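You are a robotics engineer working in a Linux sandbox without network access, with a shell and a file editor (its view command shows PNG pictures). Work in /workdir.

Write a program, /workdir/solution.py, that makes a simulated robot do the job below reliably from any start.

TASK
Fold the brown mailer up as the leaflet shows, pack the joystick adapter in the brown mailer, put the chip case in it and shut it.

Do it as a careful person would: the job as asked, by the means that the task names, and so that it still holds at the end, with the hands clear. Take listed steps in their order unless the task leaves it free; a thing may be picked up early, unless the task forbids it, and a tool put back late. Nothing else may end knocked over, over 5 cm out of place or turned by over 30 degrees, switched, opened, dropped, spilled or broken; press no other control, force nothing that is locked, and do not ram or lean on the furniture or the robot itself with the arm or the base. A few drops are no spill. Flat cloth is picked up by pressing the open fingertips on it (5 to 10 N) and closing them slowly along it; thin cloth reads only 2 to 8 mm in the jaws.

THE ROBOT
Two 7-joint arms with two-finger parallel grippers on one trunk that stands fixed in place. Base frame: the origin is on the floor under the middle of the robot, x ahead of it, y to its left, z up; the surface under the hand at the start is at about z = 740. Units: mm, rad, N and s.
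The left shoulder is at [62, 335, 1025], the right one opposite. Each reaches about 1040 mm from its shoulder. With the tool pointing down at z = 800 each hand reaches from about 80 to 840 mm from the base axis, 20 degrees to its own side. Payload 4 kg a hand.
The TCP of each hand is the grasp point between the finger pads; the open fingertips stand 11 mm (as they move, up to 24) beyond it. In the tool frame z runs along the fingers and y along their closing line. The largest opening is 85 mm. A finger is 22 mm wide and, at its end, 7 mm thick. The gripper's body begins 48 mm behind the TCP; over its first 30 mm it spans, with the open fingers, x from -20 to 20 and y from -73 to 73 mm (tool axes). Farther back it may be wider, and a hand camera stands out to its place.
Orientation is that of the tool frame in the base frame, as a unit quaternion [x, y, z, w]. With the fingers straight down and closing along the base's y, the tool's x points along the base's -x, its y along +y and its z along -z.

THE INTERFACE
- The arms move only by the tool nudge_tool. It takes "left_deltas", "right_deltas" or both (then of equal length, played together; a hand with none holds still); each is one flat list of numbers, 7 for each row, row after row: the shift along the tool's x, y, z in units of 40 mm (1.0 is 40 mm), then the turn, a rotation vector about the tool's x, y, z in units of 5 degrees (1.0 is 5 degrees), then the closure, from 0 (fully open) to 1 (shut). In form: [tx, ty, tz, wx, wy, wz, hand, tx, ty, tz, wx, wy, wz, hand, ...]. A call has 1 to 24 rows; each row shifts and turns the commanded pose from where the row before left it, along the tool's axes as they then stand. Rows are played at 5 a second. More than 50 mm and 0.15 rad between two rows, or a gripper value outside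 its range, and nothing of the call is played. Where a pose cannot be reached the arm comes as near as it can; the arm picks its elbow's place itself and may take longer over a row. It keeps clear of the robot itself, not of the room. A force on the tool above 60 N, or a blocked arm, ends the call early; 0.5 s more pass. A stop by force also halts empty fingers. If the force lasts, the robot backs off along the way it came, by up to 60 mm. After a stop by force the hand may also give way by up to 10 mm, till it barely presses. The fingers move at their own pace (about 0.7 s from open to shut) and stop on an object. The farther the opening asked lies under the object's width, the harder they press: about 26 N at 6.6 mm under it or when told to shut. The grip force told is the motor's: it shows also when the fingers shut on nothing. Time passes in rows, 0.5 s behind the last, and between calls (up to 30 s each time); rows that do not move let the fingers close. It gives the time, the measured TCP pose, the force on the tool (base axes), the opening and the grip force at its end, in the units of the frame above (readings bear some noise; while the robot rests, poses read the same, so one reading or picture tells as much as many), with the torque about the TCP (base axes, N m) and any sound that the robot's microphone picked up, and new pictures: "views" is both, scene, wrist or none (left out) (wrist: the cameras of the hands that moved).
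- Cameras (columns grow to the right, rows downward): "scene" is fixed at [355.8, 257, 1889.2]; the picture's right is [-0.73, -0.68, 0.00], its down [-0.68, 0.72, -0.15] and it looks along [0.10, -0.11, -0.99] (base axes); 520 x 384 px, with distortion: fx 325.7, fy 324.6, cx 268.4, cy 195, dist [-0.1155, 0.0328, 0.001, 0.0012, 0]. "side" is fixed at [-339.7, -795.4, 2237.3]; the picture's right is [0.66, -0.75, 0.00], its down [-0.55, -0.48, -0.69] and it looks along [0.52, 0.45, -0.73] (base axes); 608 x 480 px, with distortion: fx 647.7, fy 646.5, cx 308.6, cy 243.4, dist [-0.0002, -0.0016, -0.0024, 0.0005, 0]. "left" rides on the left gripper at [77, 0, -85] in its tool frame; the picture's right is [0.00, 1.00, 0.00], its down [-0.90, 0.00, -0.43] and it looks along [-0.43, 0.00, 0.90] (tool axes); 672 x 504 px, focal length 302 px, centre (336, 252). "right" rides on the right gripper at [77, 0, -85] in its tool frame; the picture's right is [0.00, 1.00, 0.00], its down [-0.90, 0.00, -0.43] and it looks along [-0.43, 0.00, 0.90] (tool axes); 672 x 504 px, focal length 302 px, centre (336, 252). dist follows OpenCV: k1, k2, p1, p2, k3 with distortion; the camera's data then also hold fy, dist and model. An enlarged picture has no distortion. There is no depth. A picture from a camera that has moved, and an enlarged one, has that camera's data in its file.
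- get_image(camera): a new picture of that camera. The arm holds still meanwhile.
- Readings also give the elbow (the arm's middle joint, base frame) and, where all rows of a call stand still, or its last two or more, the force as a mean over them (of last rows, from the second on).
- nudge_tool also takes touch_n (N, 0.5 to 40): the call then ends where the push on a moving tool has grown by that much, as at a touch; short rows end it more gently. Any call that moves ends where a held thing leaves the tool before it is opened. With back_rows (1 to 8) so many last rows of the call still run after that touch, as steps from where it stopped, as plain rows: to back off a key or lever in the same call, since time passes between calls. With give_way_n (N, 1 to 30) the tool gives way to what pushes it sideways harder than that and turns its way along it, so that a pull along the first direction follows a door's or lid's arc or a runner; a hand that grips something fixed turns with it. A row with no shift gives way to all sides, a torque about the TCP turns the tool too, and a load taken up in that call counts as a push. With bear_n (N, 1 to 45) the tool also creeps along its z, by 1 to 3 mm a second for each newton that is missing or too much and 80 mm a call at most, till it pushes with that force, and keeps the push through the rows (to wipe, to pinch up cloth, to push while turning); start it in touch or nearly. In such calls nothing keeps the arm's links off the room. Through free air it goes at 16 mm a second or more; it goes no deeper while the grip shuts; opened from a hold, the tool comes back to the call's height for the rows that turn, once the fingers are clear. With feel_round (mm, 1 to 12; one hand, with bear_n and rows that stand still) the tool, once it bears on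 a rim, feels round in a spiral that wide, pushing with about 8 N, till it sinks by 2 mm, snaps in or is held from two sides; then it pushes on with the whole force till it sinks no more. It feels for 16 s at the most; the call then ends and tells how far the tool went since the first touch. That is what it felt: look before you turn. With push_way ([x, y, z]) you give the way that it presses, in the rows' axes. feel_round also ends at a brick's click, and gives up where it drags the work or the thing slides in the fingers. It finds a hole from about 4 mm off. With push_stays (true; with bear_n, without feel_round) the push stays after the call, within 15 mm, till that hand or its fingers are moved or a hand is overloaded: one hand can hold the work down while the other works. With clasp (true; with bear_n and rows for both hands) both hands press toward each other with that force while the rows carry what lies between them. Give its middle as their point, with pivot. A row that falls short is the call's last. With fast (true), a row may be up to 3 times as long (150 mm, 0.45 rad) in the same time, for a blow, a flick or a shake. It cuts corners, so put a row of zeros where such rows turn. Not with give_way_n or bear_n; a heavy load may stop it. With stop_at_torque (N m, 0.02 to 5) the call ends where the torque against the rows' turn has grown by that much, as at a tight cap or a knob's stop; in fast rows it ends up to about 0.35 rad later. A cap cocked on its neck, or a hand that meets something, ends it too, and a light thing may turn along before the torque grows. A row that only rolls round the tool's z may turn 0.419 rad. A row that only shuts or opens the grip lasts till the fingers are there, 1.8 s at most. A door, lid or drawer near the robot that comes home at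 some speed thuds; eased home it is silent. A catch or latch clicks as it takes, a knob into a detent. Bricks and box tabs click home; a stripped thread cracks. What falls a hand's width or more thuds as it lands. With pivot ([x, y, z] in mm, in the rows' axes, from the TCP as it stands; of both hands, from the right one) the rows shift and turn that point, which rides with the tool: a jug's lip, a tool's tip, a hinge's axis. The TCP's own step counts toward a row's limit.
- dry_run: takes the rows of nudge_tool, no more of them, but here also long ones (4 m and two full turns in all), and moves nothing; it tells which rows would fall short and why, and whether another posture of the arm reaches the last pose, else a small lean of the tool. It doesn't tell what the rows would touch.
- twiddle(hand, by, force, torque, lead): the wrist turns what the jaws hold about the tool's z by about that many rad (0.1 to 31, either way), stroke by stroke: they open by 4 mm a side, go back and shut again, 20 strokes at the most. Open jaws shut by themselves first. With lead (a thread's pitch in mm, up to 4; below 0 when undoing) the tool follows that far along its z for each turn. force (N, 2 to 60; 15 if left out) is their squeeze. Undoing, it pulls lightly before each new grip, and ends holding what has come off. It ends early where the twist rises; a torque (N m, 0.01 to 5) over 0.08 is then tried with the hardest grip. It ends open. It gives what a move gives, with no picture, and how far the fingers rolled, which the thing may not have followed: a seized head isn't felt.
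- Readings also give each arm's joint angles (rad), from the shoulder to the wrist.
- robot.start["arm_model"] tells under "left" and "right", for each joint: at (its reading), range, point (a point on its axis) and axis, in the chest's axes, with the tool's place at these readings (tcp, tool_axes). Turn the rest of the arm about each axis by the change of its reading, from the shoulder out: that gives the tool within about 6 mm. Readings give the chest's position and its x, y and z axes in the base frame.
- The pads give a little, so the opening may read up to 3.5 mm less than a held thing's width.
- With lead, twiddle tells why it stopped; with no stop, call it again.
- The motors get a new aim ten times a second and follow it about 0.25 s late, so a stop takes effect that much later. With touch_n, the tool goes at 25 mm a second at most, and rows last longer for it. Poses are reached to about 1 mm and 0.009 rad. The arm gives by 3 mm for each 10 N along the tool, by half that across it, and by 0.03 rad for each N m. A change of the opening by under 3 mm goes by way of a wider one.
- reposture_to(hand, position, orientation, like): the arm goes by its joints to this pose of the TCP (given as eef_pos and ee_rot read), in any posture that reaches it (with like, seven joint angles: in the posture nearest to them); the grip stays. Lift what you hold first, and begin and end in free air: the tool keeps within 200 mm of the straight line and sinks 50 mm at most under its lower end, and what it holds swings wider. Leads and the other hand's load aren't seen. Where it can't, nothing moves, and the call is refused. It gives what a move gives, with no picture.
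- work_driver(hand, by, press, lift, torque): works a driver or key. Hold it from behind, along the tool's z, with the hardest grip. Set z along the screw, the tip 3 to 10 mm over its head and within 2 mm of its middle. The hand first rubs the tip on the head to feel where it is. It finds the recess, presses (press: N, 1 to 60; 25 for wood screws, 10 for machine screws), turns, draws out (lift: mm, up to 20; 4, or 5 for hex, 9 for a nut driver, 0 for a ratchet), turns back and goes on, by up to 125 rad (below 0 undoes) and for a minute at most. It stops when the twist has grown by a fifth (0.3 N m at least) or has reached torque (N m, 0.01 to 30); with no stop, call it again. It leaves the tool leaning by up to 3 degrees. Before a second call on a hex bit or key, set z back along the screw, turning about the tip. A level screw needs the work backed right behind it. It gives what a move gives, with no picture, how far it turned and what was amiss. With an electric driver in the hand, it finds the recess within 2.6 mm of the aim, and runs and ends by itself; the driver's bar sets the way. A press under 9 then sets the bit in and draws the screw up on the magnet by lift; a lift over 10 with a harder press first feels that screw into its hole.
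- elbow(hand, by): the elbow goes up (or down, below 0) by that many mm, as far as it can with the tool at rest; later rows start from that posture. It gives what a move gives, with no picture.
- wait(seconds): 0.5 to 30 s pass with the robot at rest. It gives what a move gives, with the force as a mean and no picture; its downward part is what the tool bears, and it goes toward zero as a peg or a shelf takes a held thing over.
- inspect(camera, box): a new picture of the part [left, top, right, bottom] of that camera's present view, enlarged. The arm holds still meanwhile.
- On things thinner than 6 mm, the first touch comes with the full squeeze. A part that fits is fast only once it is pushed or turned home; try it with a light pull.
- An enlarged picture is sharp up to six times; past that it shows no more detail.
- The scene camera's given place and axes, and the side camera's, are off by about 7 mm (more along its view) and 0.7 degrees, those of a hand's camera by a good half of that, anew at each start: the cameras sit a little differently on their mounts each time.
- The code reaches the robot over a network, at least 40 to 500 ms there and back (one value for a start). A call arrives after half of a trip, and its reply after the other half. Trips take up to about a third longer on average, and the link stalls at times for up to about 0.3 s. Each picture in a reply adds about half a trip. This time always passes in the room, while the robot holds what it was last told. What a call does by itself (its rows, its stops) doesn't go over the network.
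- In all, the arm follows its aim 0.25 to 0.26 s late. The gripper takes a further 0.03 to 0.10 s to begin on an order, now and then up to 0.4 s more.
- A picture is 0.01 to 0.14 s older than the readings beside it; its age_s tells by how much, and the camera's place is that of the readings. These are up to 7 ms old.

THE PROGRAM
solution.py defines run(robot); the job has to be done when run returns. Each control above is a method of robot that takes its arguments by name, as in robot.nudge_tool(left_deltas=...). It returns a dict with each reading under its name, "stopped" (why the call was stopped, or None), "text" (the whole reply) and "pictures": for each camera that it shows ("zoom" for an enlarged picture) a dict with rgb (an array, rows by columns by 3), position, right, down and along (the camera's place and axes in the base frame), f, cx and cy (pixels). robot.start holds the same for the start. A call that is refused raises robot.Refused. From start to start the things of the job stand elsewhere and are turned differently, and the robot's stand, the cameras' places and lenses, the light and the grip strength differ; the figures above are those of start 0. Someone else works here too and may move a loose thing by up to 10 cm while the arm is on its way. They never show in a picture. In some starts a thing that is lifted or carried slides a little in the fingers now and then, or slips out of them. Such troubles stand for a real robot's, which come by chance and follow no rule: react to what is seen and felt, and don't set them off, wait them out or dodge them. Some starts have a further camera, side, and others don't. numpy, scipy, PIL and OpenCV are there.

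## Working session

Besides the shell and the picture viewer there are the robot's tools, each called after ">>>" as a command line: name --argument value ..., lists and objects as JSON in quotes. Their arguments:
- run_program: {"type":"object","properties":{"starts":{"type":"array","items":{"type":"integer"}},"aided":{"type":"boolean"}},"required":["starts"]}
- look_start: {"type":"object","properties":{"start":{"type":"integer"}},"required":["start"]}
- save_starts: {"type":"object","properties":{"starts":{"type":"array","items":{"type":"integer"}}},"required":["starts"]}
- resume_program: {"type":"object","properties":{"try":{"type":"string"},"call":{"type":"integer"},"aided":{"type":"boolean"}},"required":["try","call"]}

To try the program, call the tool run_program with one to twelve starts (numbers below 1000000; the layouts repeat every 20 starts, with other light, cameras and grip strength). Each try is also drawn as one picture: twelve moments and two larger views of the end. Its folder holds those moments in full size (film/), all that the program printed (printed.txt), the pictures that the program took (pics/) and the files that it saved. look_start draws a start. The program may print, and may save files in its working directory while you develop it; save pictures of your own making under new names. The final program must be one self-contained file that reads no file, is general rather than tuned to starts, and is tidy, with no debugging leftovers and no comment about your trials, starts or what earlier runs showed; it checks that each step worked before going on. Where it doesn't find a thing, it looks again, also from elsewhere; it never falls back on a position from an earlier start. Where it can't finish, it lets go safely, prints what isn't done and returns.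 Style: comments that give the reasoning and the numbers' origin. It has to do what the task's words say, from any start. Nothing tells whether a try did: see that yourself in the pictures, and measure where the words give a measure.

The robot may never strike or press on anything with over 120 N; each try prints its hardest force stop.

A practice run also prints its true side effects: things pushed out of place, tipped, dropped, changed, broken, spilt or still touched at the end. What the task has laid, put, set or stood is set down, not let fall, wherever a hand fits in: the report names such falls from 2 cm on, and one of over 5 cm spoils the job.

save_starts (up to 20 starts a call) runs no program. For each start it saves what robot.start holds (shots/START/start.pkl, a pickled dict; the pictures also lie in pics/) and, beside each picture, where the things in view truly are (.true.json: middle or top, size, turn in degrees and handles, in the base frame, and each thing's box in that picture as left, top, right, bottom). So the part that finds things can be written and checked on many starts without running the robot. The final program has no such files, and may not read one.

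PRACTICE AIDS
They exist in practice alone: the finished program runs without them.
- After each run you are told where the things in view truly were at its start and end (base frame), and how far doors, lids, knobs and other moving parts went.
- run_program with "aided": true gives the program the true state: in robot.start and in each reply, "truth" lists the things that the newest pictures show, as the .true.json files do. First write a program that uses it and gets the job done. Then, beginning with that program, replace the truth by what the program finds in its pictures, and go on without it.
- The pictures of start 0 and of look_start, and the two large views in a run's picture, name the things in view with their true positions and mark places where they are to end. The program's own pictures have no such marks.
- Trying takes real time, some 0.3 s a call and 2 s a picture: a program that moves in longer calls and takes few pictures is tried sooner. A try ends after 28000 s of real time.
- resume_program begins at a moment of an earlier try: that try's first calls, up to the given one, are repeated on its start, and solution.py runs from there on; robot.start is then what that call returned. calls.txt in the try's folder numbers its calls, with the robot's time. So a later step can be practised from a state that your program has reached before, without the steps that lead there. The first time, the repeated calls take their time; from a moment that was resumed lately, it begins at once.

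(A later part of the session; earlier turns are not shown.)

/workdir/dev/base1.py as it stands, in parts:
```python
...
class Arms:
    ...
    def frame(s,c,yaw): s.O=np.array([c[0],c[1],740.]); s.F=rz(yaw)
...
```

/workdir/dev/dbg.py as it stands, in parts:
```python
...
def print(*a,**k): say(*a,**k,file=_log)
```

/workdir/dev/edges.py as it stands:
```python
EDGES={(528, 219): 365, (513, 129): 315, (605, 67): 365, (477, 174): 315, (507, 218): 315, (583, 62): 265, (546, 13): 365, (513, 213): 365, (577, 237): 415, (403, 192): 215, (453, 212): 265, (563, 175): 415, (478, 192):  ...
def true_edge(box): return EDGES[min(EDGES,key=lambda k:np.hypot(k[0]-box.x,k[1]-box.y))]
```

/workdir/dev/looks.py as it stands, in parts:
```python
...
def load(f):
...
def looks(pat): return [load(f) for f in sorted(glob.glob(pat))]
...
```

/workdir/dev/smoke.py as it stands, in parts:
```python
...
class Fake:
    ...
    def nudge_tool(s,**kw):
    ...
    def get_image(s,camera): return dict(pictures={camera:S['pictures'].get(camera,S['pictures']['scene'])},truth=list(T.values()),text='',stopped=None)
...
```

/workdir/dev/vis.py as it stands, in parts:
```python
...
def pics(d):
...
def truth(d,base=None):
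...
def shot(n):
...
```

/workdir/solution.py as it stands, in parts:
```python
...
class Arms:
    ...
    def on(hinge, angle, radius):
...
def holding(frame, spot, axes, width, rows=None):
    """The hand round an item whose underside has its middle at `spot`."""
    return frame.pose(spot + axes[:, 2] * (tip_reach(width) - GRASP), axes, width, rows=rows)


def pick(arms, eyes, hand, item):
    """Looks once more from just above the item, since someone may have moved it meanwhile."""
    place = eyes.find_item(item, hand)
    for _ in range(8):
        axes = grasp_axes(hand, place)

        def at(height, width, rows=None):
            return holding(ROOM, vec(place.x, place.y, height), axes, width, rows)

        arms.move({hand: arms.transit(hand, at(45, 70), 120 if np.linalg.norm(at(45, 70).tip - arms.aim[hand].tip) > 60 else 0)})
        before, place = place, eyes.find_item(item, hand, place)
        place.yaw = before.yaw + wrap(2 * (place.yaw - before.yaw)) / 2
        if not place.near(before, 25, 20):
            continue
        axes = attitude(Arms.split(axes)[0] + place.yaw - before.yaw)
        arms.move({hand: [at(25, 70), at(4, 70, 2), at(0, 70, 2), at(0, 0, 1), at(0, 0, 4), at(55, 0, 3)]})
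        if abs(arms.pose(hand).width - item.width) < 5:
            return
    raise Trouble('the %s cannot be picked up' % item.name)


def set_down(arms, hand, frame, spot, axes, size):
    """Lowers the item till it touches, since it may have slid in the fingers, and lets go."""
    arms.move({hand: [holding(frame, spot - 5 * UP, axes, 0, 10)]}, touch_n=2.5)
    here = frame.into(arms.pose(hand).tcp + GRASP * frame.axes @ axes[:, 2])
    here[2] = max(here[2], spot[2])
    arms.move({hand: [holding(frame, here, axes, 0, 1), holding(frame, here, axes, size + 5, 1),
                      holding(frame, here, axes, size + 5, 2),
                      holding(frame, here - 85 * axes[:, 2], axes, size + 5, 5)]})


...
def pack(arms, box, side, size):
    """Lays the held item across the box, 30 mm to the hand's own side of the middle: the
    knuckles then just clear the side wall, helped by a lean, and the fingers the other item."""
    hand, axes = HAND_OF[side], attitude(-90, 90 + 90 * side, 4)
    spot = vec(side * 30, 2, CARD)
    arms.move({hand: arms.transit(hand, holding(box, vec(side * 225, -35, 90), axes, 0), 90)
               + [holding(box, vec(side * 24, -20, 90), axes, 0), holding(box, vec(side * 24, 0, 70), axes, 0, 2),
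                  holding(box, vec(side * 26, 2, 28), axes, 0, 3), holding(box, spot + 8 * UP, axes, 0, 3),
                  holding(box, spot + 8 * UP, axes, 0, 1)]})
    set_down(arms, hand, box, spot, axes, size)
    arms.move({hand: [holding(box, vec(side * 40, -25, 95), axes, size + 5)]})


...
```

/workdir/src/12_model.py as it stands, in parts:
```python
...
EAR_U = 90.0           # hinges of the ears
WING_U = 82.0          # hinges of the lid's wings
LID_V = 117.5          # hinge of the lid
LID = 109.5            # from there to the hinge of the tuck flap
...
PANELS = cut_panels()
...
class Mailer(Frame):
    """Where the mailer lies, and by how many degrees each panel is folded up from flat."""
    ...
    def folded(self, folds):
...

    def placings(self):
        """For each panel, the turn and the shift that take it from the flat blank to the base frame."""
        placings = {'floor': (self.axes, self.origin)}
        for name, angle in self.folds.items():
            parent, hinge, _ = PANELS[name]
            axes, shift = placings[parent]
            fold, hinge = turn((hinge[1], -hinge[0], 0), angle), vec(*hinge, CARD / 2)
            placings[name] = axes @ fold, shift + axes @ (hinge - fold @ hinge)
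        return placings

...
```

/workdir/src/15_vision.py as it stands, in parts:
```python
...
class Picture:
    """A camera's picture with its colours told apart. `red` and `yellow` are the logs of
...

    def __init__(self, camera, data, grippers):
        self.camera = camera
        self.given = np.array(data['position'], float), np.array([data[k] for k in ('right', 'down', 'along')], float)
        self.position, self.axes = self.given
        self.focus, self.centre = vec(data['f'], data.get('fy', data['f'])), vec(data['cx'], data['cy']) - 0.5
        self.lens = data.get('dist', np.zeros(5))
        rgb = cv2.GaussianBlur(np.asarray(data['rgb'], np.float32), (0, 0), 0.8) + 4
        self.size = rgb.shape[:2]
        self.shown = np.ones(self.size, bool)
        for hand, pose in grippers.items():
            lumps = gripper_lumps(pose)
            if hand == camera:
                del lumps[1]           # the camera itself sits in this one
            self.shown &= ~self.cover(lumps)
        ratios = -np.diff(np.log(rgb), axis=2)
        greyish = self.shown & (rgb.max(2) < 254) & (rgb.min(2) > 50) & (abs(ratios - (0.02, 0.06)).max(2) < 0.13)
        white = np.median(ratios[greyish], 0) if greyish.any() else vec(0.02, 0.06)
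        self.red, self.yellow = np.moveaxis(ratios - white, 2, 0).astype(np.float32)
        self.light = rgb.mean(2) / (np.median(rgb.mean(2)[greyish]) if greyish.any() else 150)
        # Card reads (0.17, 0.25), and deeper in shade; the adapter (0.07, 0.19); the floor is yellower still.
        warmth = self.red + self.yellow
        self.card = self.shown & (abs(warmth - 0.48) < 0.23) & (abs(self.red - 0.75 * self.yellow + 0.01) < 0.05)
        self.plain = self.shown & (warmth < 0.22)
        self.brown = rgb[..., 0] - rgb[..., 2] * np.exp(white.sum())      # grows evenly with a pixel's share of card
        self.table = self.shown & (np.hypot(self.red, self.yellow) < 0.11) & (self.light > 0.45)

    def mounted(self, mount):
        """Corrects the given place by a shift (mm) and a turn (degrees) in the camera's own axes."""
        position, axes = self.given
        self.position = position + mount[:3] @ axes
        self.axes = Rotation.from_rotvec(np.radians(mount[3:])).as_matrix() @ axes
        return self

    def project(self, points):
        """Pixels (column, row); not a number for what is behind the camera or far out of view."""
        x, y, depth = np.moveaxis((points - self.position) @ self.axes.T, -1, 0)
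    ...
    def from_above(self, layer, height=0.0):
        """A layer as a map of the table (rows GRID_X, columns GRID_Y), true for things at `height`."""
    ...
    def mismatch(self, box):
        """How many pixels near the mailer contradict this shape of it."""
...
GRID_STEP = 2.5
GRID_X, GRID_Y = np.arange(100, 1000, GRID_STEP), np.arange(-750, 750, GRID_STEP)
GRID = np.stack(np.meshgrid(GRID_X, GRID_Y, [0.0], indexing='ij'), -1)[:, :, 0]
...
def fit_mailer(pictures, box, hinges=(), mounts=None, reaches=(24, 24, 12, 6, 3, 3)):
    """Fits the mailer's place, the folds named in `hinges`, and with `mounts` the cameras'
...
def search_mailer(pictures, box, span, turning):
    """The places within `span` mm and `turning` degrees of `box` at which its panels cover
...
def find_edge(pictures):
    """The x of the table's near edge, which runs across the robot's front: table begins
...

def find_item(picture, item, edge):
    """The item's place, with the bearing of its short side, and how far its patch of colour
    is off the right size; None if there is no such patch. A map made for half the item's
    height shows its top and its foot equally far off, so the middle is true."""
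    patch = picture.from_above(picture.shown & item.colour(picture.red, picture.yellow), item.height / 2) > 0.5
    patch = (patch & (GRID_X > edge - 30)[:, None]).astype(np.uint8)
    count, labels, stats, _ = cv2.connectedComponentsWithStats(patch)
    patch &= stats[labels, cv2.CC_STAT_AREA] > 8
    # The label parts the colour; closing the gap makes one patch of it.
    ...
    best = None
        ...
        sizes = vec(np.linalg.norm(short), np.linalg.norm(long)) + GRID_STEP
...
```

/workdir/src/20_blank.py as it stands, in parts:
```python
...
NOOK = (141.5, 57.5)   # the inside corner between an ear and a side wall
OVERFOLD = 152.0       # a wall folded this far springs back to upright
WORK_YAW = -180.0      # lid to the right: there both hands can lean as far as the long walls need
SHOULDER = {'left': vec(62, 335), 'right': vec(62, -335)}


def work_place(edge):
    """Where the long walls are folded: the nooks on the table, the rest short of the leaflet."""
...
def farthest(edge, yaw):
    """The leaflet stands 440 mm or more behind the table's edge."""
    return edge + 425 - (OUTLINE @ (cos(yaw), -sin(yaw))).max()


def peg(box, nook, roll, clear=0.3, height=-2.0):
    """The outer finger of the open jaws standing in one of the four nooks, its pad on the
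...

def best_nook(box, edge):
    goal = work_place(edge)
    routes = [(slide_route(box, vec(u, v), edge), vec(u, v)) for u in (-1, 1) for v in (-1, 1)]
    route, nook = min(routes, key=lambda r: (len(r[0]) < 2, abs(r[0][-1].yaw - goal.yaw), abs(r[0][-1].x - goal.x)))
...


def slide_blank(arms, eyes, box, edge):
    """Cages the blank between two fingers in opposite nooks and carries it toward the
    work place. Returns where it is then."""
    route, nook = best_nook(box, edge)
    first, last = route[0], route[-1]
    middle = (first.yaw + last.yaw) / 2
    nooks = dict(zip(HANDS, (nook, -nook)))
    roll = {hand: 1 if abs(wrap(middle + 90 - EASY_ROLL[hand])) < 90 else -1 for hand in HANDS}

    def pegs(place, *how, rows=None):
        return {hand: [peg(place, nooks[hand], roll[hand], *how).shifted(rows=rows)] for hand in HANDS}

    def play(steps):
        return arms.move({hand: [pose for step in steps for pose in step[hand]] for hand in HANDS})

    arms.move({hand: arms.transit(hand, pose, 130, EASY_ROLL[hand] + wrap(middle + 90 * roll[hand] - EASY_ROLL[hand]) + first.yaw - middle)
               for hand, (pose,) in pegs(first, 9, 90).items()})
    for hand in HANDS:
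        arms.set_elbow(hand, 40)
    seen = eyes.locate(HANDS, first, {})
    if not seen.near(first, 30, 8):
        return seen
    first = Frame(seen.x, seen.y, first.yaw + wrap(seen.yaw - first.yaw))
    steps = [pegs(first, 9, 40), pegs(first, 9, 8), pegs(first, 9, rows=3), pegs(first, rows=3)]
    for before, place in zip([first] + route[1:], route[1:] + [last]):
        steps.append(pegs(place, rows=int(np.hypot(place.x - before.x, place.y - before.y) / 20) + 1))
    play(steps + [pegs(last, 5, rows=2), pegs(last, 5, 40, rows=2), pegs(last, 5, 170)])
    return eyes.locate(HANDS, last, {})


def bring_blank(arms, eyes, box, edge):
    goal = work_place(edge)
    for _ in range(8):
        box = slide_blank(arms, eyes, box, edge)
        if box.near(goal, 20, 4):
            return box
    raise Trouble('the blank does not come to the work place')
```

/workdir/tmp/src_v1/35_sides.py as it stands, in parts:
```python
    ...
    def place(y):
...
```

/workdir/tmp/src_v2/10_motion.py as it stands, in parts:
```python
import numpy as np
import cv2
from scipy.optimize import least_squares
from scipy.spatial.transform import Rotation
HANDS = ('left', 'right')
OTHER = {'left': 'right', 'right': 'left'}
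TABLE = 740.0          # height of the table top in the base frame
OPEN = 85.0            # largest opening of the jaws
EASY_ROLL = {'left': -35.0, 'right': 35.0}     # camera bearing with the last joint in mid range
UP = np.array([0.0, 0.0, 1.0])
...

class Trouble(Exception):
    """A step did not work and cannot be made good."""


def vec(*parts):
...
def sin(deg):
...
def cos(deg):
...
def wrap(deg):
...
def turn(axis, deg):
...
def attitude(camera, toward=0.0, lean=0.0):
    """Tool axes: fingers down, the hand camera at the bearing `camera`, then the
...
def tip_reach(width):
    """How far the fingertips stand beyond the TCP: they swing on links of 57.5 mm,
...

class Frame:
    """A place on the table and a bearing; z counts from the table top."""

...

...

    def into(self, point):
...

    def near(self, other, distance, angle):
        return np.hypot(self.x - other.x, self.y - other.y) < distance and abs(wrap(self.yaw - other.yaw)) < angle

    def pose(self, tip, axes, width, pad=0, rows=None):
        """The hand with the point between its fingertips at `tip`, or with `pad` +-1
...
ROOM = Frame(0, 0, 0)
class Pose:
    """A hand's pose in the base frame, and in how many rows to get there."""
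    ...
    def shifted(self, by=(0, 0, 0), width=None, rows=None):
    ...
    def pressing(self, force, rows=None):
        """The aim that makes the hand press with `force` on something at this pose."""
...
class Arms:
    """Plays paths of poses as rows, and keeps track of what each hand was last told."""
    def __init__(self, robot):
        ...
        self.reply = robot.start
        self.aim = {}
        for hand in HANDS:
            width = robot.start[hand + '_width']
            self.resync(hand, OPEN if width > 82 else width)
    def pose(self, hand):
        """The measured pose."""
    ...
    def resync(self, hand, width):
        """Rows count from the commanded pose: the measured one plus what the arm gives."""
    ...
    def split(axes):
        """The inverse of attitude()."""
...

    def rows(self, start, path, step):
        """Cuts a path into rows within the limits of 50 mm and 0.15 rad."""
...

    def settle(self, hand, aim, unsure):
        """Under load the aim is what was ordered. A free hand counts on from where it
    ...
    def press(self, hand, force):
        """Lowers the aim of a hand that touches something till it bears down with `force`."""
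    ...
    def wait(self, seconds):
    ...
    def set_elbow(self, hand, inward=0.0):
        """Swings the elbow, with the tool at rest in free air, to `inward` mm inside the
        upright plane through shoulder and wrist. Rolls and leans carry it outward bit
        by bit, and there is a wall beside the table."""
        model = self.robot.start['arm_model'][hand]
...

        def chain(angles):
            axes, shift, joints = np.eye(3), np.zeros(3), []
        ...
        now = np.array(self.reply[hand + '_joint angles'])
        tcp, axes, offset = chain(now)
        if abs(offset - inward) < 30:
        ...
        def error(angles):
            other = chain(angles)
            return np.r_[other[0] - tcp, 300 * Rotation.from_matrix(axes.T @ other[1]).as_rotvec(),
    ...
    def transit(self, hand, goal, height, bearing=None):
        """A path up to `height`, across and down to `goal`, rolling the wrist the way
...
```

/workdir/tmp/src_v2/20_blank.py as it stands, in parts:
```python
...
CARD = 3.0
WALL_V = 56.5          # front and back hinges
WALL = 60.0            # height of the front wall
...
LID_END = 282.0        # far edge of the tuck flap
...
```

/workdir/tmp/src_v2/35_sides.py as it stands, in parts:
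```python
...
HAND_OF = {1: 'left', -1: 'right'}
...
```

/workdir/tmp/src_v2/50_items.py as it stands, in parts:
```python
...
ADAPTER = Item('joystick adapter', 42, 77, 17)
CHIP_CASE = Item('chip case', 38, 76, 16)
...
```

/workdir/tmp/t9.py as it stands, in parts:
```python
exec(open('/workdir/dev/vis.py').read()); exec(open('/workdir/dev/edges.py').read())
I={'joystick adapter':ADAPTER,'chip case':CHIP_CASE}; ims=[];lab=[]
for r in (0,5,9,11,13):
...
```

View /workdir/tmp/m.png

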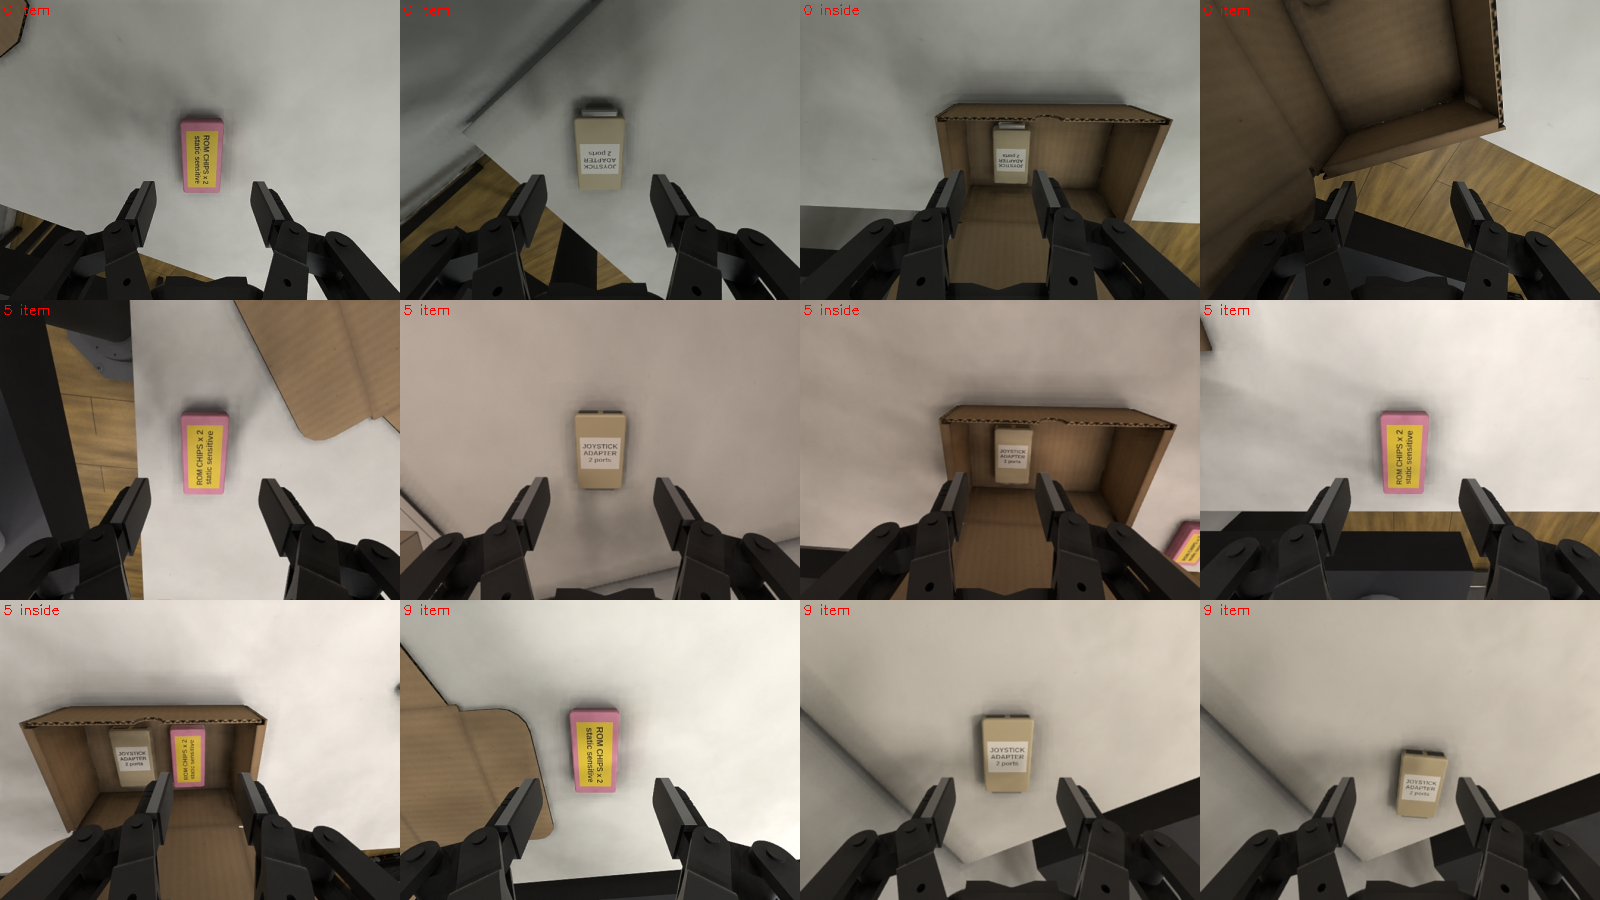

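```bash
cd /workdir && cp -r src tmp/src_v3 && python3 - <<'E'
import re
s=open('src/10_motion.py').read()
s=s.replace('''import numpy as np
import cv2
from scipy''','''"""Folds the brown mailer as its leaflet shows, packs two things in it and shuts it.

Folded card springs back, so every crease is folded well past its angle and then rests
where it belongs. One hand folds while the other holds the mailer. Between the steps a
model of the mailer is fitted to its outline in the hand cameras, which gives its place
and shows whether the fold took. Lengths are in mm, angles in degrees, forces in N.
"""
import re

import cv2
import numpy as np
from scipy''')
s=s.replace('''OTHER = {'left': 'right', 'right': 'left'}
''','''HAND_OF = {1: 'left', -1: 'right'}             # by the side of the robot, as the sign of y
SHOULDER = {'left': np.array([62.0, 335.0]), 'right': np.array([62.0, -335.0])}
''')
s=s.replace('''class Trouble(Exception):
    """A step did not work and cannot be made good."""
''','''class Setback(Exception):
    """A try went wrong; the hands withdraw, and the step is tried anew."""


class Trouble(Exception):
    """A step did not work and cannot be made good."""
''')
s=s.replace('''class Frame:
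    """A place''','''# ---------------------------------------------------------------- moving
class Frame:
    """A place''')
s=s.replace('''    def near(self, other, distance, angle):''','''    def near(self, other, distance, angle=360):''')
s=s.replace('''        self.aim = {}
        for hand''','''        self.aim = {}
        self.clicks = 0
        for hand''')
a=s.index("    def rows(self, start, path, step):"); b=s.index("    def settle(self")
s=s[:a]+'''    def rows(self, hand, path, step):
        """Cuts a path into rows within the limits of 50 mm and 0.15 rad."""
        poses = [self.aim[hand]]
        for goal in path:
            last = poses[-1]
            twist = Rotation.from_matrix(last.axes.T @ goal.axes).as_rotvec()
            reach = np.linalg.norm(goal.tcp - last.tcp)
            count = max(reach / 46, np.linalg.norm(twist) / 0.145, goal.rows or reach / step, 1)
            count = int(np.ceil(count - 1e-6))
            # Small changes of the opening go by way of a wider one, so they are made at once.
            steady = abs(goal.width - last.width) / count >= 3.5
            for share in np.arange(1, count + 1) / count:
                poses.append(Pose(last.tip + (goal.tip - last.tip) * share,
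                                  last.axes @ Rotation.from_rotvec(twist * share).as_matrix(),
                                  last.width + (goal.width - last.width) * share if steady else goal.width, 1))
        return poses

    def cut(self, paths, step=40):
        """The hands' rows, from their present aims on and equal in number, and that number."""
        poses = {hand: self.rows(hand, path, step) for hand, path in paths.items()}
        length = max(map(len, poses.values()))
        return {hand: row + row[-1:] * (length - len(row)) for hand, row in poses.items()}, length - 1

    @staticmethod
    def deltas(poses):
        flat = []
        for a, b in zip(poses, poses[1:]):
            flat += list(a.axes.T @ (b.tcp - a.tcp) / 40)
            flat += list(np.degrees(Rotation.from_matrix(a.axes.T @ b.axes).as_rotvec()) / 5)
            flat.append(np.clip(1 - b.width / OPEN, 0, 1))
        return [float(x) for x in flat]

    def move(self, paths, step=40, carrying=False, **options):
        """Plays the hands' paths together, 24 rows to a call. Returns False where a wanted
        touch ended them early, or with `carrying` the loss of the load."""
        poses, count = self.cut(paths, step)
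        for first in range(0, count, 24):
            self.reply = self.robot.nudge_tool(
                **{hand + '_deltas': self.deltas(row[first:first + 25]) for hand, row in poses.items()}, **options)
            self.clicks += str(self.reply.get('heard', '')).count('click')
            stopped = self.reply['stopped'] or ''
            told = re.search(r'row (\\d+)', stopped)
            last = min(first + (int(told.group(1)) if told else 24), count)
            for hand, row in poses.items():
                self.settle(hand, row[last], bool(stopped) or 'bear_n' in options)
            if 'left the tool' in stopped and not carrying:
                # Card that merely lay between the fingers has come free.
                return self.move({hand: row[last:] for hand, row in poses.items()}, **options)
            if stopped:
                if 'left the tool' in stopped or 'touch_n' in options:
                    return False
                raise Setback(stopped)
        return True

    def travel(self, paths):
        """Plays paths through free air. Rolls and leans carry the elbow outward, and a wall
        bounds the table on the left; so that arm goes in stages, and its elbow is swung in
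        whenever it comes out as far as the shoulder."""
        poses, count = self.cut(paths)
        done = 0
        while done < count:
            room = SHOULDER['left'][1] - self.reply['left_elbow'][1]
            stage = max(2, int(room / 50) + 2) if 'left' in paths else count      # the elbow drifts up to 50 mm a row
            self.move({hand: row[done + 1:done + 1 + stage] for hand, row in poses.items()})
            done += stage
            if 'left' in paths and self.reply['left_elbow'][1] > SHOULDER['left'][1] - 15:
                self.set_elbow('left', 110)

    def go(self, hand, goal, height):
        self.travel({hand: self.transit(hand, goal, height)})

    def withdraw(self, hand):
        """Lets go of card, though not of a thicker load, and backs out along the fingers and up."""
        now = self.pose(hand)
        width = 30 if self.aim[hand].width < 9 and 1.5 < now.width < 13 else self.aim[hand].width
        self.resync(hand, self.aim[hand].width)
        back = now.shifted(-90 * now.axes[:, 2], width)
        if now.tip[2] < TABLE + 240:
            self.move({hand: [now.shifted(width=width, rows=1), now.shifted(width=width, rows=2), back,
                              back.shifted(max(TABLE + 240 - back.tip[2], 0) * UP)]})

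'''+s[b:]
s=s.replace('''        upright plane through shoulder and wrist. Rolls and leans carry it outward bit
        by bit, and there is a wall beside the table."""''','''        upright plane through shoulder and wrist."""''')
open('src/10_motion.py','w').write(s)

s=open('src/12_model.py').read()
s=s.replace('''    def placings(self):''','''    def loose(self):
        """The hinges whose angle is free to vary: on or above a raised long wall."""
        raised = [wall for wall in ('front', 'back') if self.folds[wall]]
        for name in self.folds:
            if PANELS[name][0] in raised:
                raised.append(name)
        return raised

    def placings(self):''')
s=s.replace('''    def placings(self):
        """For each''','''    def placings(self):
        """For each''')
open('src/12_model.py','w').write(s)

s=open('src/15_vision.py').read()
s=s.replace('''    def __init__(self, camera, data, grippers):''','''    def __init__(self, camera, data, grippers, mount=np.zeros(6)):''')
s=s.replace('''        self.position, self.axes = self.given
''','''        self.mounted(mount)
''')
s=s.replace('''@ axes
        return self

''','''@ axes

''')
open('src/15_vision.py','w').write(s)
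E
cat > tmp/t10.py <<'E'
exec(open('/workdir/dev/vis.py').read())
def scan(pictures,box,unsure,margin=150,log=False):
    def mis(b): return sum(p.mismatch(b) for p in pictures)
    for name in unsure:
        opts=[box.folded({name:a}) for a in range(-30,136,15)]
        m=[mis(o) for o in opts]; now=mis(box)
        if log: print('      ',name,round(box.folds[name]),now,'best',opts[int(np.argmin(m))].folds[name],now-min(m))
        if min(m)<now-margin: box=opts[int(np.argmin(m))]
    return box
rng=np.random.default_rng(0)
for r in (5,9):
    L=looks(f'/workdir/runs/046_start{r}/look_*.pkl'); M={}
    C=[d for d in L if d['tag']=='box' and not d['folds']][-2:]
    fit_mailer(sum((pics(d) for d in C),[]),truth(C[-1]),mounts=M)
    for d in L:
        if d['tag']!='box' or not d['folds']: continue
        P=pics(d); [p.mounted(M[p.camera]) for p in P]; T=truth(d); b0=Mailer(*d['prior'],d['folds'])
        b,g=fit_mailer(P,b0,b0.loose()); o=[]
        gains=[]
        for name in b.loose():
            ms=[sum(p.mismatch(b.folded({name:a})) for p in P) for a in range(-30,136,15)]; gains.append(sum(p.mismatch(b) for p in P)-min(ms))
        for k in range(2):
            a=rng.uniform(0,360); q=Mailer(T.x+70*cos(a),T.y+70*sin(a),T.yaw+rng.uniform(-25,25),d['folds'])
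            c,h=fit_mailer(P,q,q.loose()); e,j=max((fit_mailer(P,x,x.loose()) for x in search_mailer(P,q,125,48)),key=lambda z:z[1])
            o.append(f"local {np.hypot(c.x-T.x,c.y-T.y):.0f}mm/{h:.2f} search {np.hypot(e.x-T.x,e.y-T.y):.0f}mm/{j:.2f}")
        print(r,d['file'][-10:-8],f'{T.into(b.origin)[:2]} {g:.2f} gain {max(gains)}',b.loose()[int(np.argmax(gains))],*o,sep=' | ')
E
time python3 tmp/t10.py
```

```text
5 | 07 | [-0.1 -1. ] 0.92 gain 178 | tuck | local 30mm/0.14 search 57mm/0.12 | local 58mm/0.14 search 105mm/0.11
5 | 08 | [ 1.1 -0.9] 0.76 gain 3721 | ('wing', 1) | local 79mm/0.22 search 128mm/0.26 | local 14mm/0.50 search 130mm/0.24
5 | 09 | [2.2 0.5] 0.74 gain 104 | front | local 2mm/0.74 search 31mm/0.48 | local 32mm/0.28 search 43mm/0.48
5 | 10 | [0.9 0.4] 0.75 gain 224 | front | local 100mm/0.07 search 52mm/0.57 | local 38mm/0.47 search 42mm/0.61
5 | 11 | [1.5 1.4] 0.70 gain 61 | ('wing', 1) | local 136mm/0.06 search 2mm/0.66 | local 68mm/0.26 search 2mm/0.68
5 | 12 | [0.8 1.4] 0.70 gain 93 | front | local 2mm/0.70 search 2mm/0.70 | local 38mm/0.45 search 2mm/0.70
5 | 13 | [1.8 0.6] 0.69 gain 87 | ('wing', 1) | local 83mm/0.05 search 47mm/0.34 | local 81mm/0.06 search 45mm/0.30
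5 | 14 | [1.1 0.6] 0.53 gain 89 | front | local 58mm/0.05 search 260mm/0.15 | local 79mm/0.22 search 128mm/0.04
5 | 15 | [-0.2  0.4] 0.52 gain 1 | front | local 48mm/0.01 search 47mm/0.20 | local 63mm/0.06 search 46mm/0.22
5 | 19 | [1.3 0.3] 0.79 gain 32 | front | local 77mm/0.12 search 67mm/0.25 | local 71mm/0.14 search 53mm/0.69
5 | 23 | [1.5 0.5] 0.97 gain 35 | front | local 30mm/0.29 search 2mm/0.97 | local 8mm/0.45 search 2mm/0.97
5 | 24 | [-0.2  0.5] 0.57 gain 1 | tuck | local 38mm/0.24 search 1mm/0.57 | local 52mm/0.40 search 1mm/0.57
5 | 25 | [-0.1  0.1] 0.61 gain 5 | back | local 69mm/0.08 search 45mm/0.28 | local 78mm/0.21 search 80mm/0.15
5 | 26 | [3.5 1.7] 0.63 gain 0 | tuck | local 78mm/0.04 search 4mm/0.64 | local 6mm/0.22 search 261mm/0.11
5 | 27 | [1.6 1. ] 0.98 gain 35 | front | local 71mm/0.11 search 54mm/0.51 | local 43mm/0.39 search 326mm/0.40
5 | 28 | [-0.   0.6] 0.75 gain 3190 | lid | local 39mm/0.05 search 1mm/0.74 | local 70mm/0.00 search 1mm/0.74
9 | 07 | [ 0.7 -0.6] 0.91 gain 79 | tuck | local 29mm/0.21 search 64mm/0.07 | local 67mm/0.10 search 81mm/0.09
9 | 08 | [2.8 0.1] 0.73 gain 4150 | ('wing', 1) | local 18mm/0.43 search 90mm/0.52 | local 4mm/0.55 search 123mm/0.26
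9 | 09 | [0.7 0.6] 0.69 gain 39 | ('ear', -1, -1) | local 26mm/0.50 search 1mm/0.69 | local 55mm/0.08 search 46mm/0.43
9 | 10 | [-0.2  1.3] 0.71 gain 94 | front | local 56mm/0.08 search 42mm/0.55 | local 76mm/0.08 search 59mm/0.46
9 | 11 | [0.4 2.3] 0.72 gain 68 | lid | local 67mm/0.36 search 2mm/0.67 | local 55mm/0.10 search 5mm/0.41
9 | 12 | [-0.4  1.8] 0.72 gain 118 | front | local 2mm/0.72 search 271mm/0.42 | local 2mm/0.71 search 52mm/0.16
9 | 13 | [1.2 2.5] 0.66 gain 59 | ('wing', 1) | local 83mm/0.03 search 61mm/0.23 | local 61mm/0.39 search 49mm/0.29
9 | 14 | [-0.3  0.7] 0.53 gain 59 | front | local 1mm/0.53 search 46mm/0.48 | local 1mm/0.54 search 46mm/0.48
9 | 15 | [-0.4  0.7] 0.53 gain 73 | lid | local 102mm/0.05 search 1mm/0.52 | local 70mm/0.00 search 47mm/0.29
9 | 21 | [0.5 1.1] 0.81 gain 21 | front | local 93mm/0.02 search 103mm/0.16 | local 102mm/0.24 search 1mm/0.81
9 | 25 | [0.5 1.8] 0.96 gain 40 | ('wing', 1) | local 2mm/0.76 search 2mm/0.96 | local 65mm/0.13 search 2mm/0.96
9 | 26 | [-0.8  0.8] 0.59 gain 29 | lid | local 61mm/0.07 search 46mm/0.32 | local 9mm/0.16 search 118mm/0.13
9 | 27 | [-0.8  1.2] 0.68 gain 5 | back | local 49mm/0.16 search 61mm/0.21 | local 34mm/0.20 search 61mm/0.19
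9 | 28 | [1.  2.3] 0.67 gain 47 | back | local 61mm/0.12 search 48mm/0.29 | local 62mm/0.04 search 2mm/0.68
9 | 29 | [-0.4  1.6] 0.99 gain 36 | ('wing', 1) | local 21mm/0.32 search 53mm/0.49 | local 61mm/0.17 search 53mm/0.53
9 | 30 | [-0.   1.3] 0.87 gain 49 | front | local 56mm/0.44 search 1mm/0.87 | local 76mm/0.17 search 1mm/0.88
9 | 31 | [0.8 1.5] 0.96 gain 25 | front | local 55mm/0.35 search 2mm/0.97 | local 95mm/0.05 search 2mm/0.96
real	1m32.417s
user	1m31.765s
sys	0m0.448s
```

```bash
cd /workdir && python3 - <<'E'
s=open('src/15_vision.py').read()
a=s.index("def find_item(")
s=s[:a]+'''def find_item(pictures, item, edge, tolerance=12):
    """The place of the patch that has the item's colour and comes nearest to its size, with
    the bearing of its short side; None if none is within `tolerance`. A map made for half
    the item's height shows its top and its foot equally far off, so the middle is true."""
    best = None
    for picture in pictures:
        patch = picture.from_above(picture.shown & item.colour(picture.red, picture.yellow), item.height / 2) > 0.5
        patch = (patch & (GRID_X > edge - 30)[:, None]).astype(np.uint8)
        _, labels, stats, _ = cv2.connectedComponentsWithStats(patch)
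        patch &= stats[labels, cv2.CC_STAT_AREA] > 8
        # The label parts the colour; closing the gap makes one patch of it.
        closed = cv2.morphologyEx(patch, cv2.MORPH_CLOSE, cv2.getStructuringElement(cv2.MORPH_ELLIPSE, (19, 19)))
        for contour in cv2.findContours(closed, cv2.RETR_EXTERNAL, cv2.CHAIN_APPROX_NONE)[0]:
            corners = cv2.boxPoints(cv2.minAreaRect(contour))[:, ::-1] * GRID_STEP + (GRID_X[0], GRID_Y[0])
            short, long = sorted((corners[1] - corners[0], corners[2] - corners[1]), key=np.linalg.norm)
            sizes = vec(np.linalg.norm(short), np.linalg.norm(long)) + GRID_STEP
            middle = corners.mean(0)
            slant = (middle - picture.position[:2]) / (picture.position[2] - TABLE)
            flanks = item.height * abs(np.array([short, long]) @ slant) / sizes
            error = abs(sizes - flanks - (item.width, item.length)).max()
            if error < tolerance:
                best, tolerance = Frame(*middle, np.degrees(np.arctan2(short[1], short[0]))), error
    return best


def find_room(pictures, side, edge):
    """A spot to put a thing aside: on bare table, near its edge, and beyond the 290 mm
    that the blank sweeps round the work place."""
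    taken = np.any([picture.from_above(picture.shown & (np.hypot(picture.red, picture.yellow) > 0.25)) > 0.5
                    for picture in pictures], 0) & (GRID_X > edge + 15)[:, None]
    room = cv2.distanceTransform((~taken).astype(np.uint8), cv2.DIST_L2, 5) * GRID_STEP
    x, y = GRID[..., 0], side * GRID[..., 1]
    cost = np.hypot(x - max(edge + 55, 340), y - 365) + 3 * np.maximum(70 - room, 0)
    cost[(x < max(edge + 50, 320)) | (y < 350)] = np.inf
    return Frame(*GRID.reshape(-1, 3)[cost.argmin(), :2], -90)


def mismatch(pictures, box):
    return sum(picture.mismatch(box) for picture in pictures)


def find_mailer(pictures, box, unsure=(), span=0):
    """The mailer, sought at `box` and then up to `span` mm round it; None if its outline
    is not there. The hinges in `unsure` may stand at any angle."""
    def refine(guess):
        guess, share = fit_mailer(pictures, guess, guess.loose())
        for name in 2 * list(unsure):
            other = min((guess.folded({name: angle}) for angle in range(-30, 136, 15)), key=lambda b: mismatch(pictures, b))
            if mismatch(pictures, other) < mismatch(pictures, guess) - 300:        # more than blurred edges account for
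                guess, share = fit_mailer(pictures, other, other.loose())
        return guess, share

    fits = [refine(box)]
    if fits[0][1] < 0.65 and span:
        fits += [refine(guess) for guess in search_mailer(pictures, box, span, 48)]
    best, share = min(fits, key=lambda fit: mismatch(pictures, fit[0]))
    return best if share > 0.45 else None


class Eyes:
    """Takes pictures, and knows how the cameras really sit on their mounts."""

    # x, y and camera bearing of the left hand; the right one mirrors it. Together they see the whole table.
    LOOKOUTS = ((500, 190, 40), (520, 180, -110), (600, 230, -35))

    def __init__(self, arms):
        self.arms, self.mounts = arms, {}

    def picture(self, camera, data=None):
        data = data or self.arms.robot.get_image(camera=camera)['pictures'][camera]
        grippers = {hand: self.arms.pose(hand) for hand in HANDS}
        return Picture(camera, data, grippers, self.mounts.get(camera, np.zeros(6)))

    def pictures(self, *cameras):
        return [self.picture(camera) for camera in cameras]

    def look_around(self, sides=(1, -1)):
        """Pictures from one lookout after another, high over everything on the table."""
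        hands = [HAND_OF[side] for side in sides]
        for x, y, camera in self.LOOKOUTS:
            self.arms.travel({hand: self.arms.transit(hand, ROOM.pose((x, side * y, 320), attitude(side * camera), OPEN), 300)
                              for side, hand in zip(sides, hands)})
            yield self.pictures(*hands, 'scene')

    def find_blank(self, pictures):
        """The flat blank, anywhere on the table. Its known outline also corrects the cameras' mounts."""
        for guess in search_mailer(pictures, Mailer(550, 50, 0), 350, 180):
            mounts = {}
            box, share = fit_mailer(pictures, guess, mounts=mounts)
            if share > 0.7:
                self.mounts.update(mounts)
                return box
        return None
'''
open('src/15_vision.py','w').write(s)
E
cat > tmp/t11.py <<'E'
exec(open('/workdir/dev/vis.py').read()); exec(open('/workdir/dev/edges.py').read())
ADAPTER.length=73
for n in range(20):
    d=shot(n); P=pics(d); T=truth(d); fit_mailer(P,T,mounts={}); e=true_edge(T); Q=[p for p in P if p.camera!='side']
    o=[]
    for it in(ADAPTER,CHIP_CASE):
        f=find_item(Q,it,e); t=d['truth'][it.name]; o.append('NONE' if f is None else f"{np.hypot(f.x-t['centre'][0],f.y-t['centre'][1]):.0f}")
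    s=find_room(Q,-1,e); c=np.array(d['truth']['teal club t-shirt']['corners'])[:,:2] if 'teal club t-shirt' in d['truth'] else np.zeros((1,2))
    teal=np.any([p.from_above(p.shown&(p.red<-0.3),10)>0.5 for p in P if p.camera=='scene'],0)&(GRID_X>e)[:,None]&(GRID_X<640)[:,None]; g=GRID[teal]
    print(n,e,o,'spot',s.x-max(e+55,340),s.y,'shirt nearest y',g[g[:,1].argmax()][:2] if len(g) else None)
E
python3 tmp/t11.py
```

```text
0 365 ['3', '6'] spot 0.0 -365.0 shirt nearest y [ 637.5 -385. ]
1 315 ['6', '4'] spot 0.0 -365.0 shirt nearest y [ 605. -410.]
2 365 ['1', '4'] spot 0.0 -365.0 shirt nearest y [ 635. -430.]
3 315 ['6', '3'] spot 0.0 -365.0 shirt nearest y None
4 315 ['4', '4'] spot 0.0 -365.0 shirt nearest y [ 612.5 -355. ]
5 265 ['0', '3'] spot 0.0 -365.0 shirt nearest y [ 550. -400.]
6 365 ['3', '4'] spot 0.0 -365.0 shirt nearest y [ 637.5 -655. ]
7 365 ['6', '7'] spot 0.0 -365.0 shirt nearest y [ 637.5 -372.5]
8 415 ['7', '2'] spot 0.0 -365.0 shirt nearest y [ 630.  -392.5]
9 215 ['1', '0'] spot 0.0 -365.0 shirt nearest y [ 480. -380.]
10 265 ['1', '1'] spot 0.0 -365.0 shirt nearest y [ 567.5 -327.5]
11 415 ['3', '10'] spot 0.0 -365.0 shirt nearest y [ 637.5 -500. ]
12 315 ['5', '1'] spot 0.0 -365.0 shirt nearest y [ 605. -350.]
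13 215 ['8', '3'] spot 0.0 -365.0 shirt nearest y [ 502.5 -400. ]
14 315 ['5', '4'] spot 0.0 -365.0 shirt nearest y [ 605.  -302.5]
15 215 ['4', '3'] spot 0.0 -365.0 shirt nearest y [ 545.  -452.5]
16 315 ['1', '2'] spot 0.0 -365.0 shirt nearest y [ 637.5 -565. ]
17 315 ['7', '3'] spot 0.0 -365.0 shirt nearest y [ 635. -650.]
18 315 ['2', '3'] spot 0.0 -365.0 shirt nearest y [ 615.  -422.5]
19 265 ['3', '4'] spot 0.0 -365.0 shirt nearest y [ 637.5 -577.5]
```

```bash
cd /workdir && python3 - <<'E'
s=open('src/20_blank.py').read()
s=s.replace('''OVERFOLD = 152.0       # a wall folded this far springs back to upright
''','').replace('''SHOULDER = {'left': vec(62, 335), 'right': vec(62, -335)}
''','')
s=s.replace('''"""The leaflet stands 440 mm or more behind the table's edge."""''','''"""How far ahead the blank may lie: the leaflet stands at the back of the table, 440 mm behind its edge."""''')
s=s.replace('''def best_nook(box, edge):
''','''def best_nook(box, edge):
    """The route that gets the blank farthest round, and the left hand's nook for it."""
''')
a=s.index("def slide_blank(")
s=s[:a]+'''def slide_blank(arms, eyes, box, edge):
    """Cages the blank between two fingers in opposite nooks and carries it toward the
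    work place. Returns where it should be then."""
    route, nook = best_nook(box, edge)
    first, last = route[0], route[-1]
    middle = (first.yaw + last.yaw) / 2
    nooks = dict(zip(HANDS, (nook, -nook)))
    # Each wrist is rolled so that it passes its easiest angle halfway through the turn.
    roll = {hand: 1 if abs(wrap(middle + 90 - EASY_ROLL[hand])) < 90 else -1 for hand in HANDS}
    bearing = {hand: EASY_ROLL[hand] + wrap(middle + 90 * roll[hand] - EASY_ROLL[hand]) + first.yaw - middle
               for hand in HANDS}

    def pegs(place, *how, rows=None):
        return {hand: peg(place, nooks[hand], roll[hand], *how).shifted(rows=rows) for hand in HANDS}

    arms.travel({hand: arms.transit(hand, pose, 130, bearing[hand]) for hand, pose in pegs(first, 9, 90).items()})
    for hand in HANDS:
        arms.set_elbow(hand, 40)
    # Someone may have moved it meanwhile.
    seen = find_mailer(eyes.pictures(*HANDS), box, span=125)
    if seen is None:
        raise Setback('the blank is not under the hands')
    if not seen.near(first, 30, 8):
        return seen
    first = Frame(seen.x, seen.y, first.yaw + wrap(seen.yaw - first.yaw))
    steps = [pegs(first, 9, 40), pegs(first, 9, 8), pegs(first, 9, rows=3), pegs(first, rows=3)]
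    for before, place in zip([first] + route[1:], route[1:] + [last]):
        steps.append(pegs(place, rows=int(np.hypot(place.x - before.x, place.y - before.y) / 20) + 1))
    steps += [pegs(last, 5, rows=2), pegs(last, 5, 40, rows=2), pegs(last, 5, 170)]
    arms.move({hand: [step[hand] for step in steps] for hand in HANDS})
    return box.at(last)


# ---------------------------------------------------------------- the long walls (step 2 of the leaflet)
OVERFOLD = 152.0       # a crease held for 12 s keeps six tenths of its fold, so this leaves a wall upright


def hold_floor(arms, hand, box, spot, axes, height, force=25):
    """A path that pins the blank with the shut fingertips. The aim lies under the card by
    what the arm gives at that force, so the hold lasts while the other hand works."""
    sag = abs(axes[2, 0]) * 11 + abs(axes[2, 1]) * 5     # the lowest corner of the leaning tips
    touch = box.pose((*spot, CARD + sag), axes, 0)
    above = touch.shifted(10 * UP)
    return arms.transit(hand, above, height) + [above, touch.shifted(rows=2), touch.pressing(-force * UP, rows=3)]


def panel_point(side, across, angle, radius, clear=0.0):
    """A point `clear` behind the outer face of the front (side -1) or back (+1) wall."""
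    off = CARD / 2 + clear
    return vec(across, side * (WALL_V + radius * cos(angle) + off * sin(angle)),
               CARD / 2 + radius * sin(angle) - off * cos(angle))


def kink_flap(arms, hand, box, side, across, hinge, length):
    """Gives a flat flap a lasting kink, so that a finger fits under its edge: the outer pad
    bears on the edge, and friction carries the edge up by 32 degrees, of which 10 stay.
    The crease resists with about 4.5 N. If the push is gone at the top, the pad has slipped."""
    axes, width = attitude(180, 90 * side, 7), 40
    pad, way = np.sign(axes[1, 1] * side), list(axes.T @ vec(0, -side, 0))

    def at(point, rows=None):
        return box.pose(point, axes, width, pad, rows)

    edge = vec(across, side * (hinge + length + 4), -1.5)
    for force in (13, 16, 19):
        arms.move({hand: [at(edge + 9 * UP), at(edge, 3), at(edge, 1)]})
        arms.move({hand: [at(edge, 12)]}, bear_n=force, push_way=way)
        first = box.into(arms.aim[hand].tip + arms.aim[hand].axes[:, 1] * pad * width / 2)
        arc = [at(first + length * vec(0, side * (cos(a) - 1), sin(a)), 1) for a in np.linspace(3.2, 32, 10)]
        arms.move({hand: arc + arc[-1:] * 2}, bear_n=force, push_way=way)
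        held = side * (arms.force(hand) @ box.axes[:, 1]) > 0.4 * force
        arms.move({hand: [at(edge + vec(0, side * 12, 33))]})
        if held:
            return
    raise Setback('the edge of the flap slips off the finger')


def wedge_under(box, side, across, reach, width):
    """A path that slides the leaning outer pad under a kinked edge at `reach`."""
    axes = attitude(180, 90 * side, 45)
    pad = np.sign(axes[1, 1] * side)
    return [box.pose((across, side * (reach + out), up), axes, width, pad, rows)
            for out, up, rows in ((12, 20, None), (12, 4.5, 2), (-8, 4.5, 3))]


def set_crease(arms, hand, box, side, goal):
    """Makes up for what the arm gives short of `goal`, and stays there while the crease sets."""
    normal = box.axes @ vec(0, side * sin(OVERFOLD), -cos(OVERFOLD))
    for _ in range(3):
        lag = normal * (normal @ (goal.tip - arms.pose(hand).tip))
        if np.linalg.norm(lag) < 1.2 or np.linalg.norm(arms.force(hand)) > 35:
            break
        aim = arms.aim[hand].shifted(1.3 * lag, rows=2)
        arms.move({hand: [aim, aim]})
    arms.wait(12)


def raise_lid(arms, box):
    """Swings back wall and lid up as one, by the lid's far end, so that they stay half raised."""
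    holder, hand = 'left', 'right'
    length, wedge = LID_END - WALL_V, wedge_under(box, 1, 0, LID_END, 60)
    if box.folds['back'] < 8:
        hover = box.pose((0, LID_END - 16, 30), attitude(180, 90, 7), 40)
        arms.move({holder: hold_floor(arms, holder, box, (0, 165), attitude(-90, -90, 30), 60),
                   hand: arms.transit(hand, hover, 60)})
        arms.press(holder, 28)
        kink_flap(arms, hand, box, 1, 0, LID_V + LID, LID_END - LID_V - LID)
        arms.move({holder: [arms.aim[holder].shifted(35 * UP)], hand: wedge[:1]})
    else:
        arms.go(hand, wedge[0], 260)
    # The holder leans well away, since the lid comes down toward it.
    arms.move({holder: hold_floor(arms, holder, box, (0, -35), attitude(-90, -90, 40), 25)})
    arms.press(holder, 28)
    pad = np.sign(attitude(180)[1, 1])
    path = [box.pose(panel_point(1, 0, a, length - np.interp(a, (0, 20), (12, 30))),
                     attitude(180, 90, np.interp(a, (50, 115), (45, 0))),
                     np.interp(a, (55, 75), (60, 35)), pad, 2 if a < 30 else None)
            for a in [4, 9] + list(range(15, 116, 10))]
    arms.move({hand: wedge[1:] + path[:4]})
    arms.move({hand: path[4:] + path[-1:]})
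    # Back with the panel till it rests, then off its end.
    arms.move({hand: path[-2:4:-1] + [box.pose(panel_point(1, 0, 45, length + 25), attitude(180, 90, 50), 35, pad)]})


def crease_back_wall(arms, box):
    hand = 'right'

    def at(angle, radius=45, lean=28, out=0):
        clear = 11 * abs(cos(angle + lean - 90))       # the tips' upper corner touches
        return box.pose(panel_point(1, 0, angle, radius, clear + out), attitude(90, 90, lean), 0)

    # The shut tips slide down the rising lid to the wall; the lean keeps the gripper's body off it.
    way = [(50, 195, 45), (60, 180, 45), (70, 150, 42), (80, 125, 36), (90, 100, 28), (100, 80, 22),
           (110, 60, 20), (125, 45, 20), (135, 45, 24), (140,), (145,), (149,), (OVERFOLD,), (OVERFOLD,)]
    arms.move({hand: [box.pose((0, 250, 170), attitude(135, 90, 45), 0), at(*way[0], out=25)]})
    arms.move({hand: [at(*step) for step in way]}, step=15)
    set_crease(arms, hand, box, 1, at(OVERFOLD))
    arms.move({hand: [at(a) for a in (145, 135, 120, 105, 90)] + [at(90, out=25)]}, step=15)
    arms.move({hand: [arms.aim[hand].shifted(box.axes @ vec(0, 30, 200))]})


def fold_front_wall(arms, box):
    holder, hand, across = 'right', 'left', -12        # beside the thumb notch
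    arms.go(hand, box.pose((across, -WALL_V - WALL - 10, 40), attitude(180, -90, 7), 40), 50)
    arms.set_elbow(hand, 120)
    # The holder leans along the box, out of the worker's way, and comes down clear of the lid.
    axes = attitude(-90, 0, 38)
    arms.go(holder, box.pose((5, -5, 30), axes, 0), 265)
    arms.move({holder: hold_floor(arms, holder, box, (5, 14), axes, 10)})
    arms.press(holder, 28)
    if box.folds['front'] < 8:
        kink_flap(arms, hand, box, -1, across, WALL_V, WALL)
    axes = attitude(180, -90, 45)
    path = [box.pose(panel_point(-1, across, a, 47), axes, np.interp(a, (45, 55), (40, 26)), np.sign(-axes[1, 1]))
            for a in list(range(20, 141, 10)) + [145, 149, OVERFOLD, OVERFOLD]]
    arms.move({hand: wedge_under(box, -1, across, WALL_V + WALL, 40) + path[:3]})
    arms.move({hand: path[3:]})
    set_crease(arms, hand, box, -1, path[-1])
    arms.move({hand: path[-3:5:-1] + [path[6].shifted(40 * UP - box.axes @ vec(0, 30, 0))]})
    arms.move({holder: [arms.aim[holder].shifted(box.axes @ vec(0, -25, 90))]})
'''
open('src/20_blank.py','w').write(s)
E
rm src/30_walls.py
cat > src/35_sides.py <<'E'


# ---------------------------------------------------------------- the ends (steps 3 to 5)
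# From here on the lid is toward the robot, which keeps the wrists off their stops. The
# left hand works on the end at +u (side 1), the right hand on that at -u (side -1).
GRIP_U = 45.0          # where a hand pinches the front wall, on its own side


def end_place(edge, y):
    return Frame(np.clip(480, edge + 80, edge + 240), y, 90)


def outward(side, lean, swing=0):
    """Tool axes leaning out over one end of the box, with the camera away from the lid;
    `swing` turns the whole toward the front."""
    return attitude(-90 - side * swing, 90 - side * (90 + swing), lean)


def rest_pose(box, side):
    """Off the box's end and before its front, where the camera sees the feet of both walls."""
    return box.pose((side * 190, -70, 130), outward(side, 20), 0)


def high_pose(box, side):
    """Where the camera sees the lid from its side."""
    return box.pose((side * 180, 20, 250), outward(side, 20), OPEN)


def grip_pose(box, side, width, height=28, rows=None):
    """At the front wall, with the camera outward to leave room for the other hand."""
    return box.pose((side * GRIP_U, -WALL_V, height), attitude(90 - 90 * side), width, rows=rows)


def take_wall(arms, box, side):
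    hand = HAND_OF[side]
    arms.go(hand, grip_pose(box, side, 34, 80), 110)
    arms.move({hand: [grip_pose(box, side, 34, rows=3), grip_pose(box, side, 34), grip_pose(box, side, 0),
                      grip_pose(box, side, 0, rows=3)]})


def let_go(arms, box, side):
    """Off the front wall and out to the hand's own side."""
    arms.move({HAND_OF[side]: [grip_pose(box, side, 30, rows=1), grip_pose(box, side, 30, rows=2),
                               grip_pose(box, side, 30, 90), rest_pose(box, side)]})


def carry(arms, box, side, goal):
    """Drags the box over the table by its front wall. Returns whether that is still in the jaws."""
    turned = wrap(goal.yaw - box.yaw)
    count = int(max(abs(turned) / 6, np.hypot(goal.x - box.x, goal.y - box.y) / 20)) + 1
    places = [Frame(box.x + (goal.x - box.x) * s, box.y + (goal.y - box.y) * s, box.yaw + turned * s)
              for s in np.arange(1, count + 1) / count]
    path = [grip_pose(place, side, 0, 29) for place in places] + [grip_pose(goal, side, 0, rows=2)]
    return arms.move({HAND_OF[side]: path}, carrying=True) and pinches_card(arms, side)


def pinches_card(arms, side):
    return abs(arms.pose(HAND_OF[side]).width - CARD) < 1.8


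def ear_pose(box, side, end, angle, out=0, up=0):
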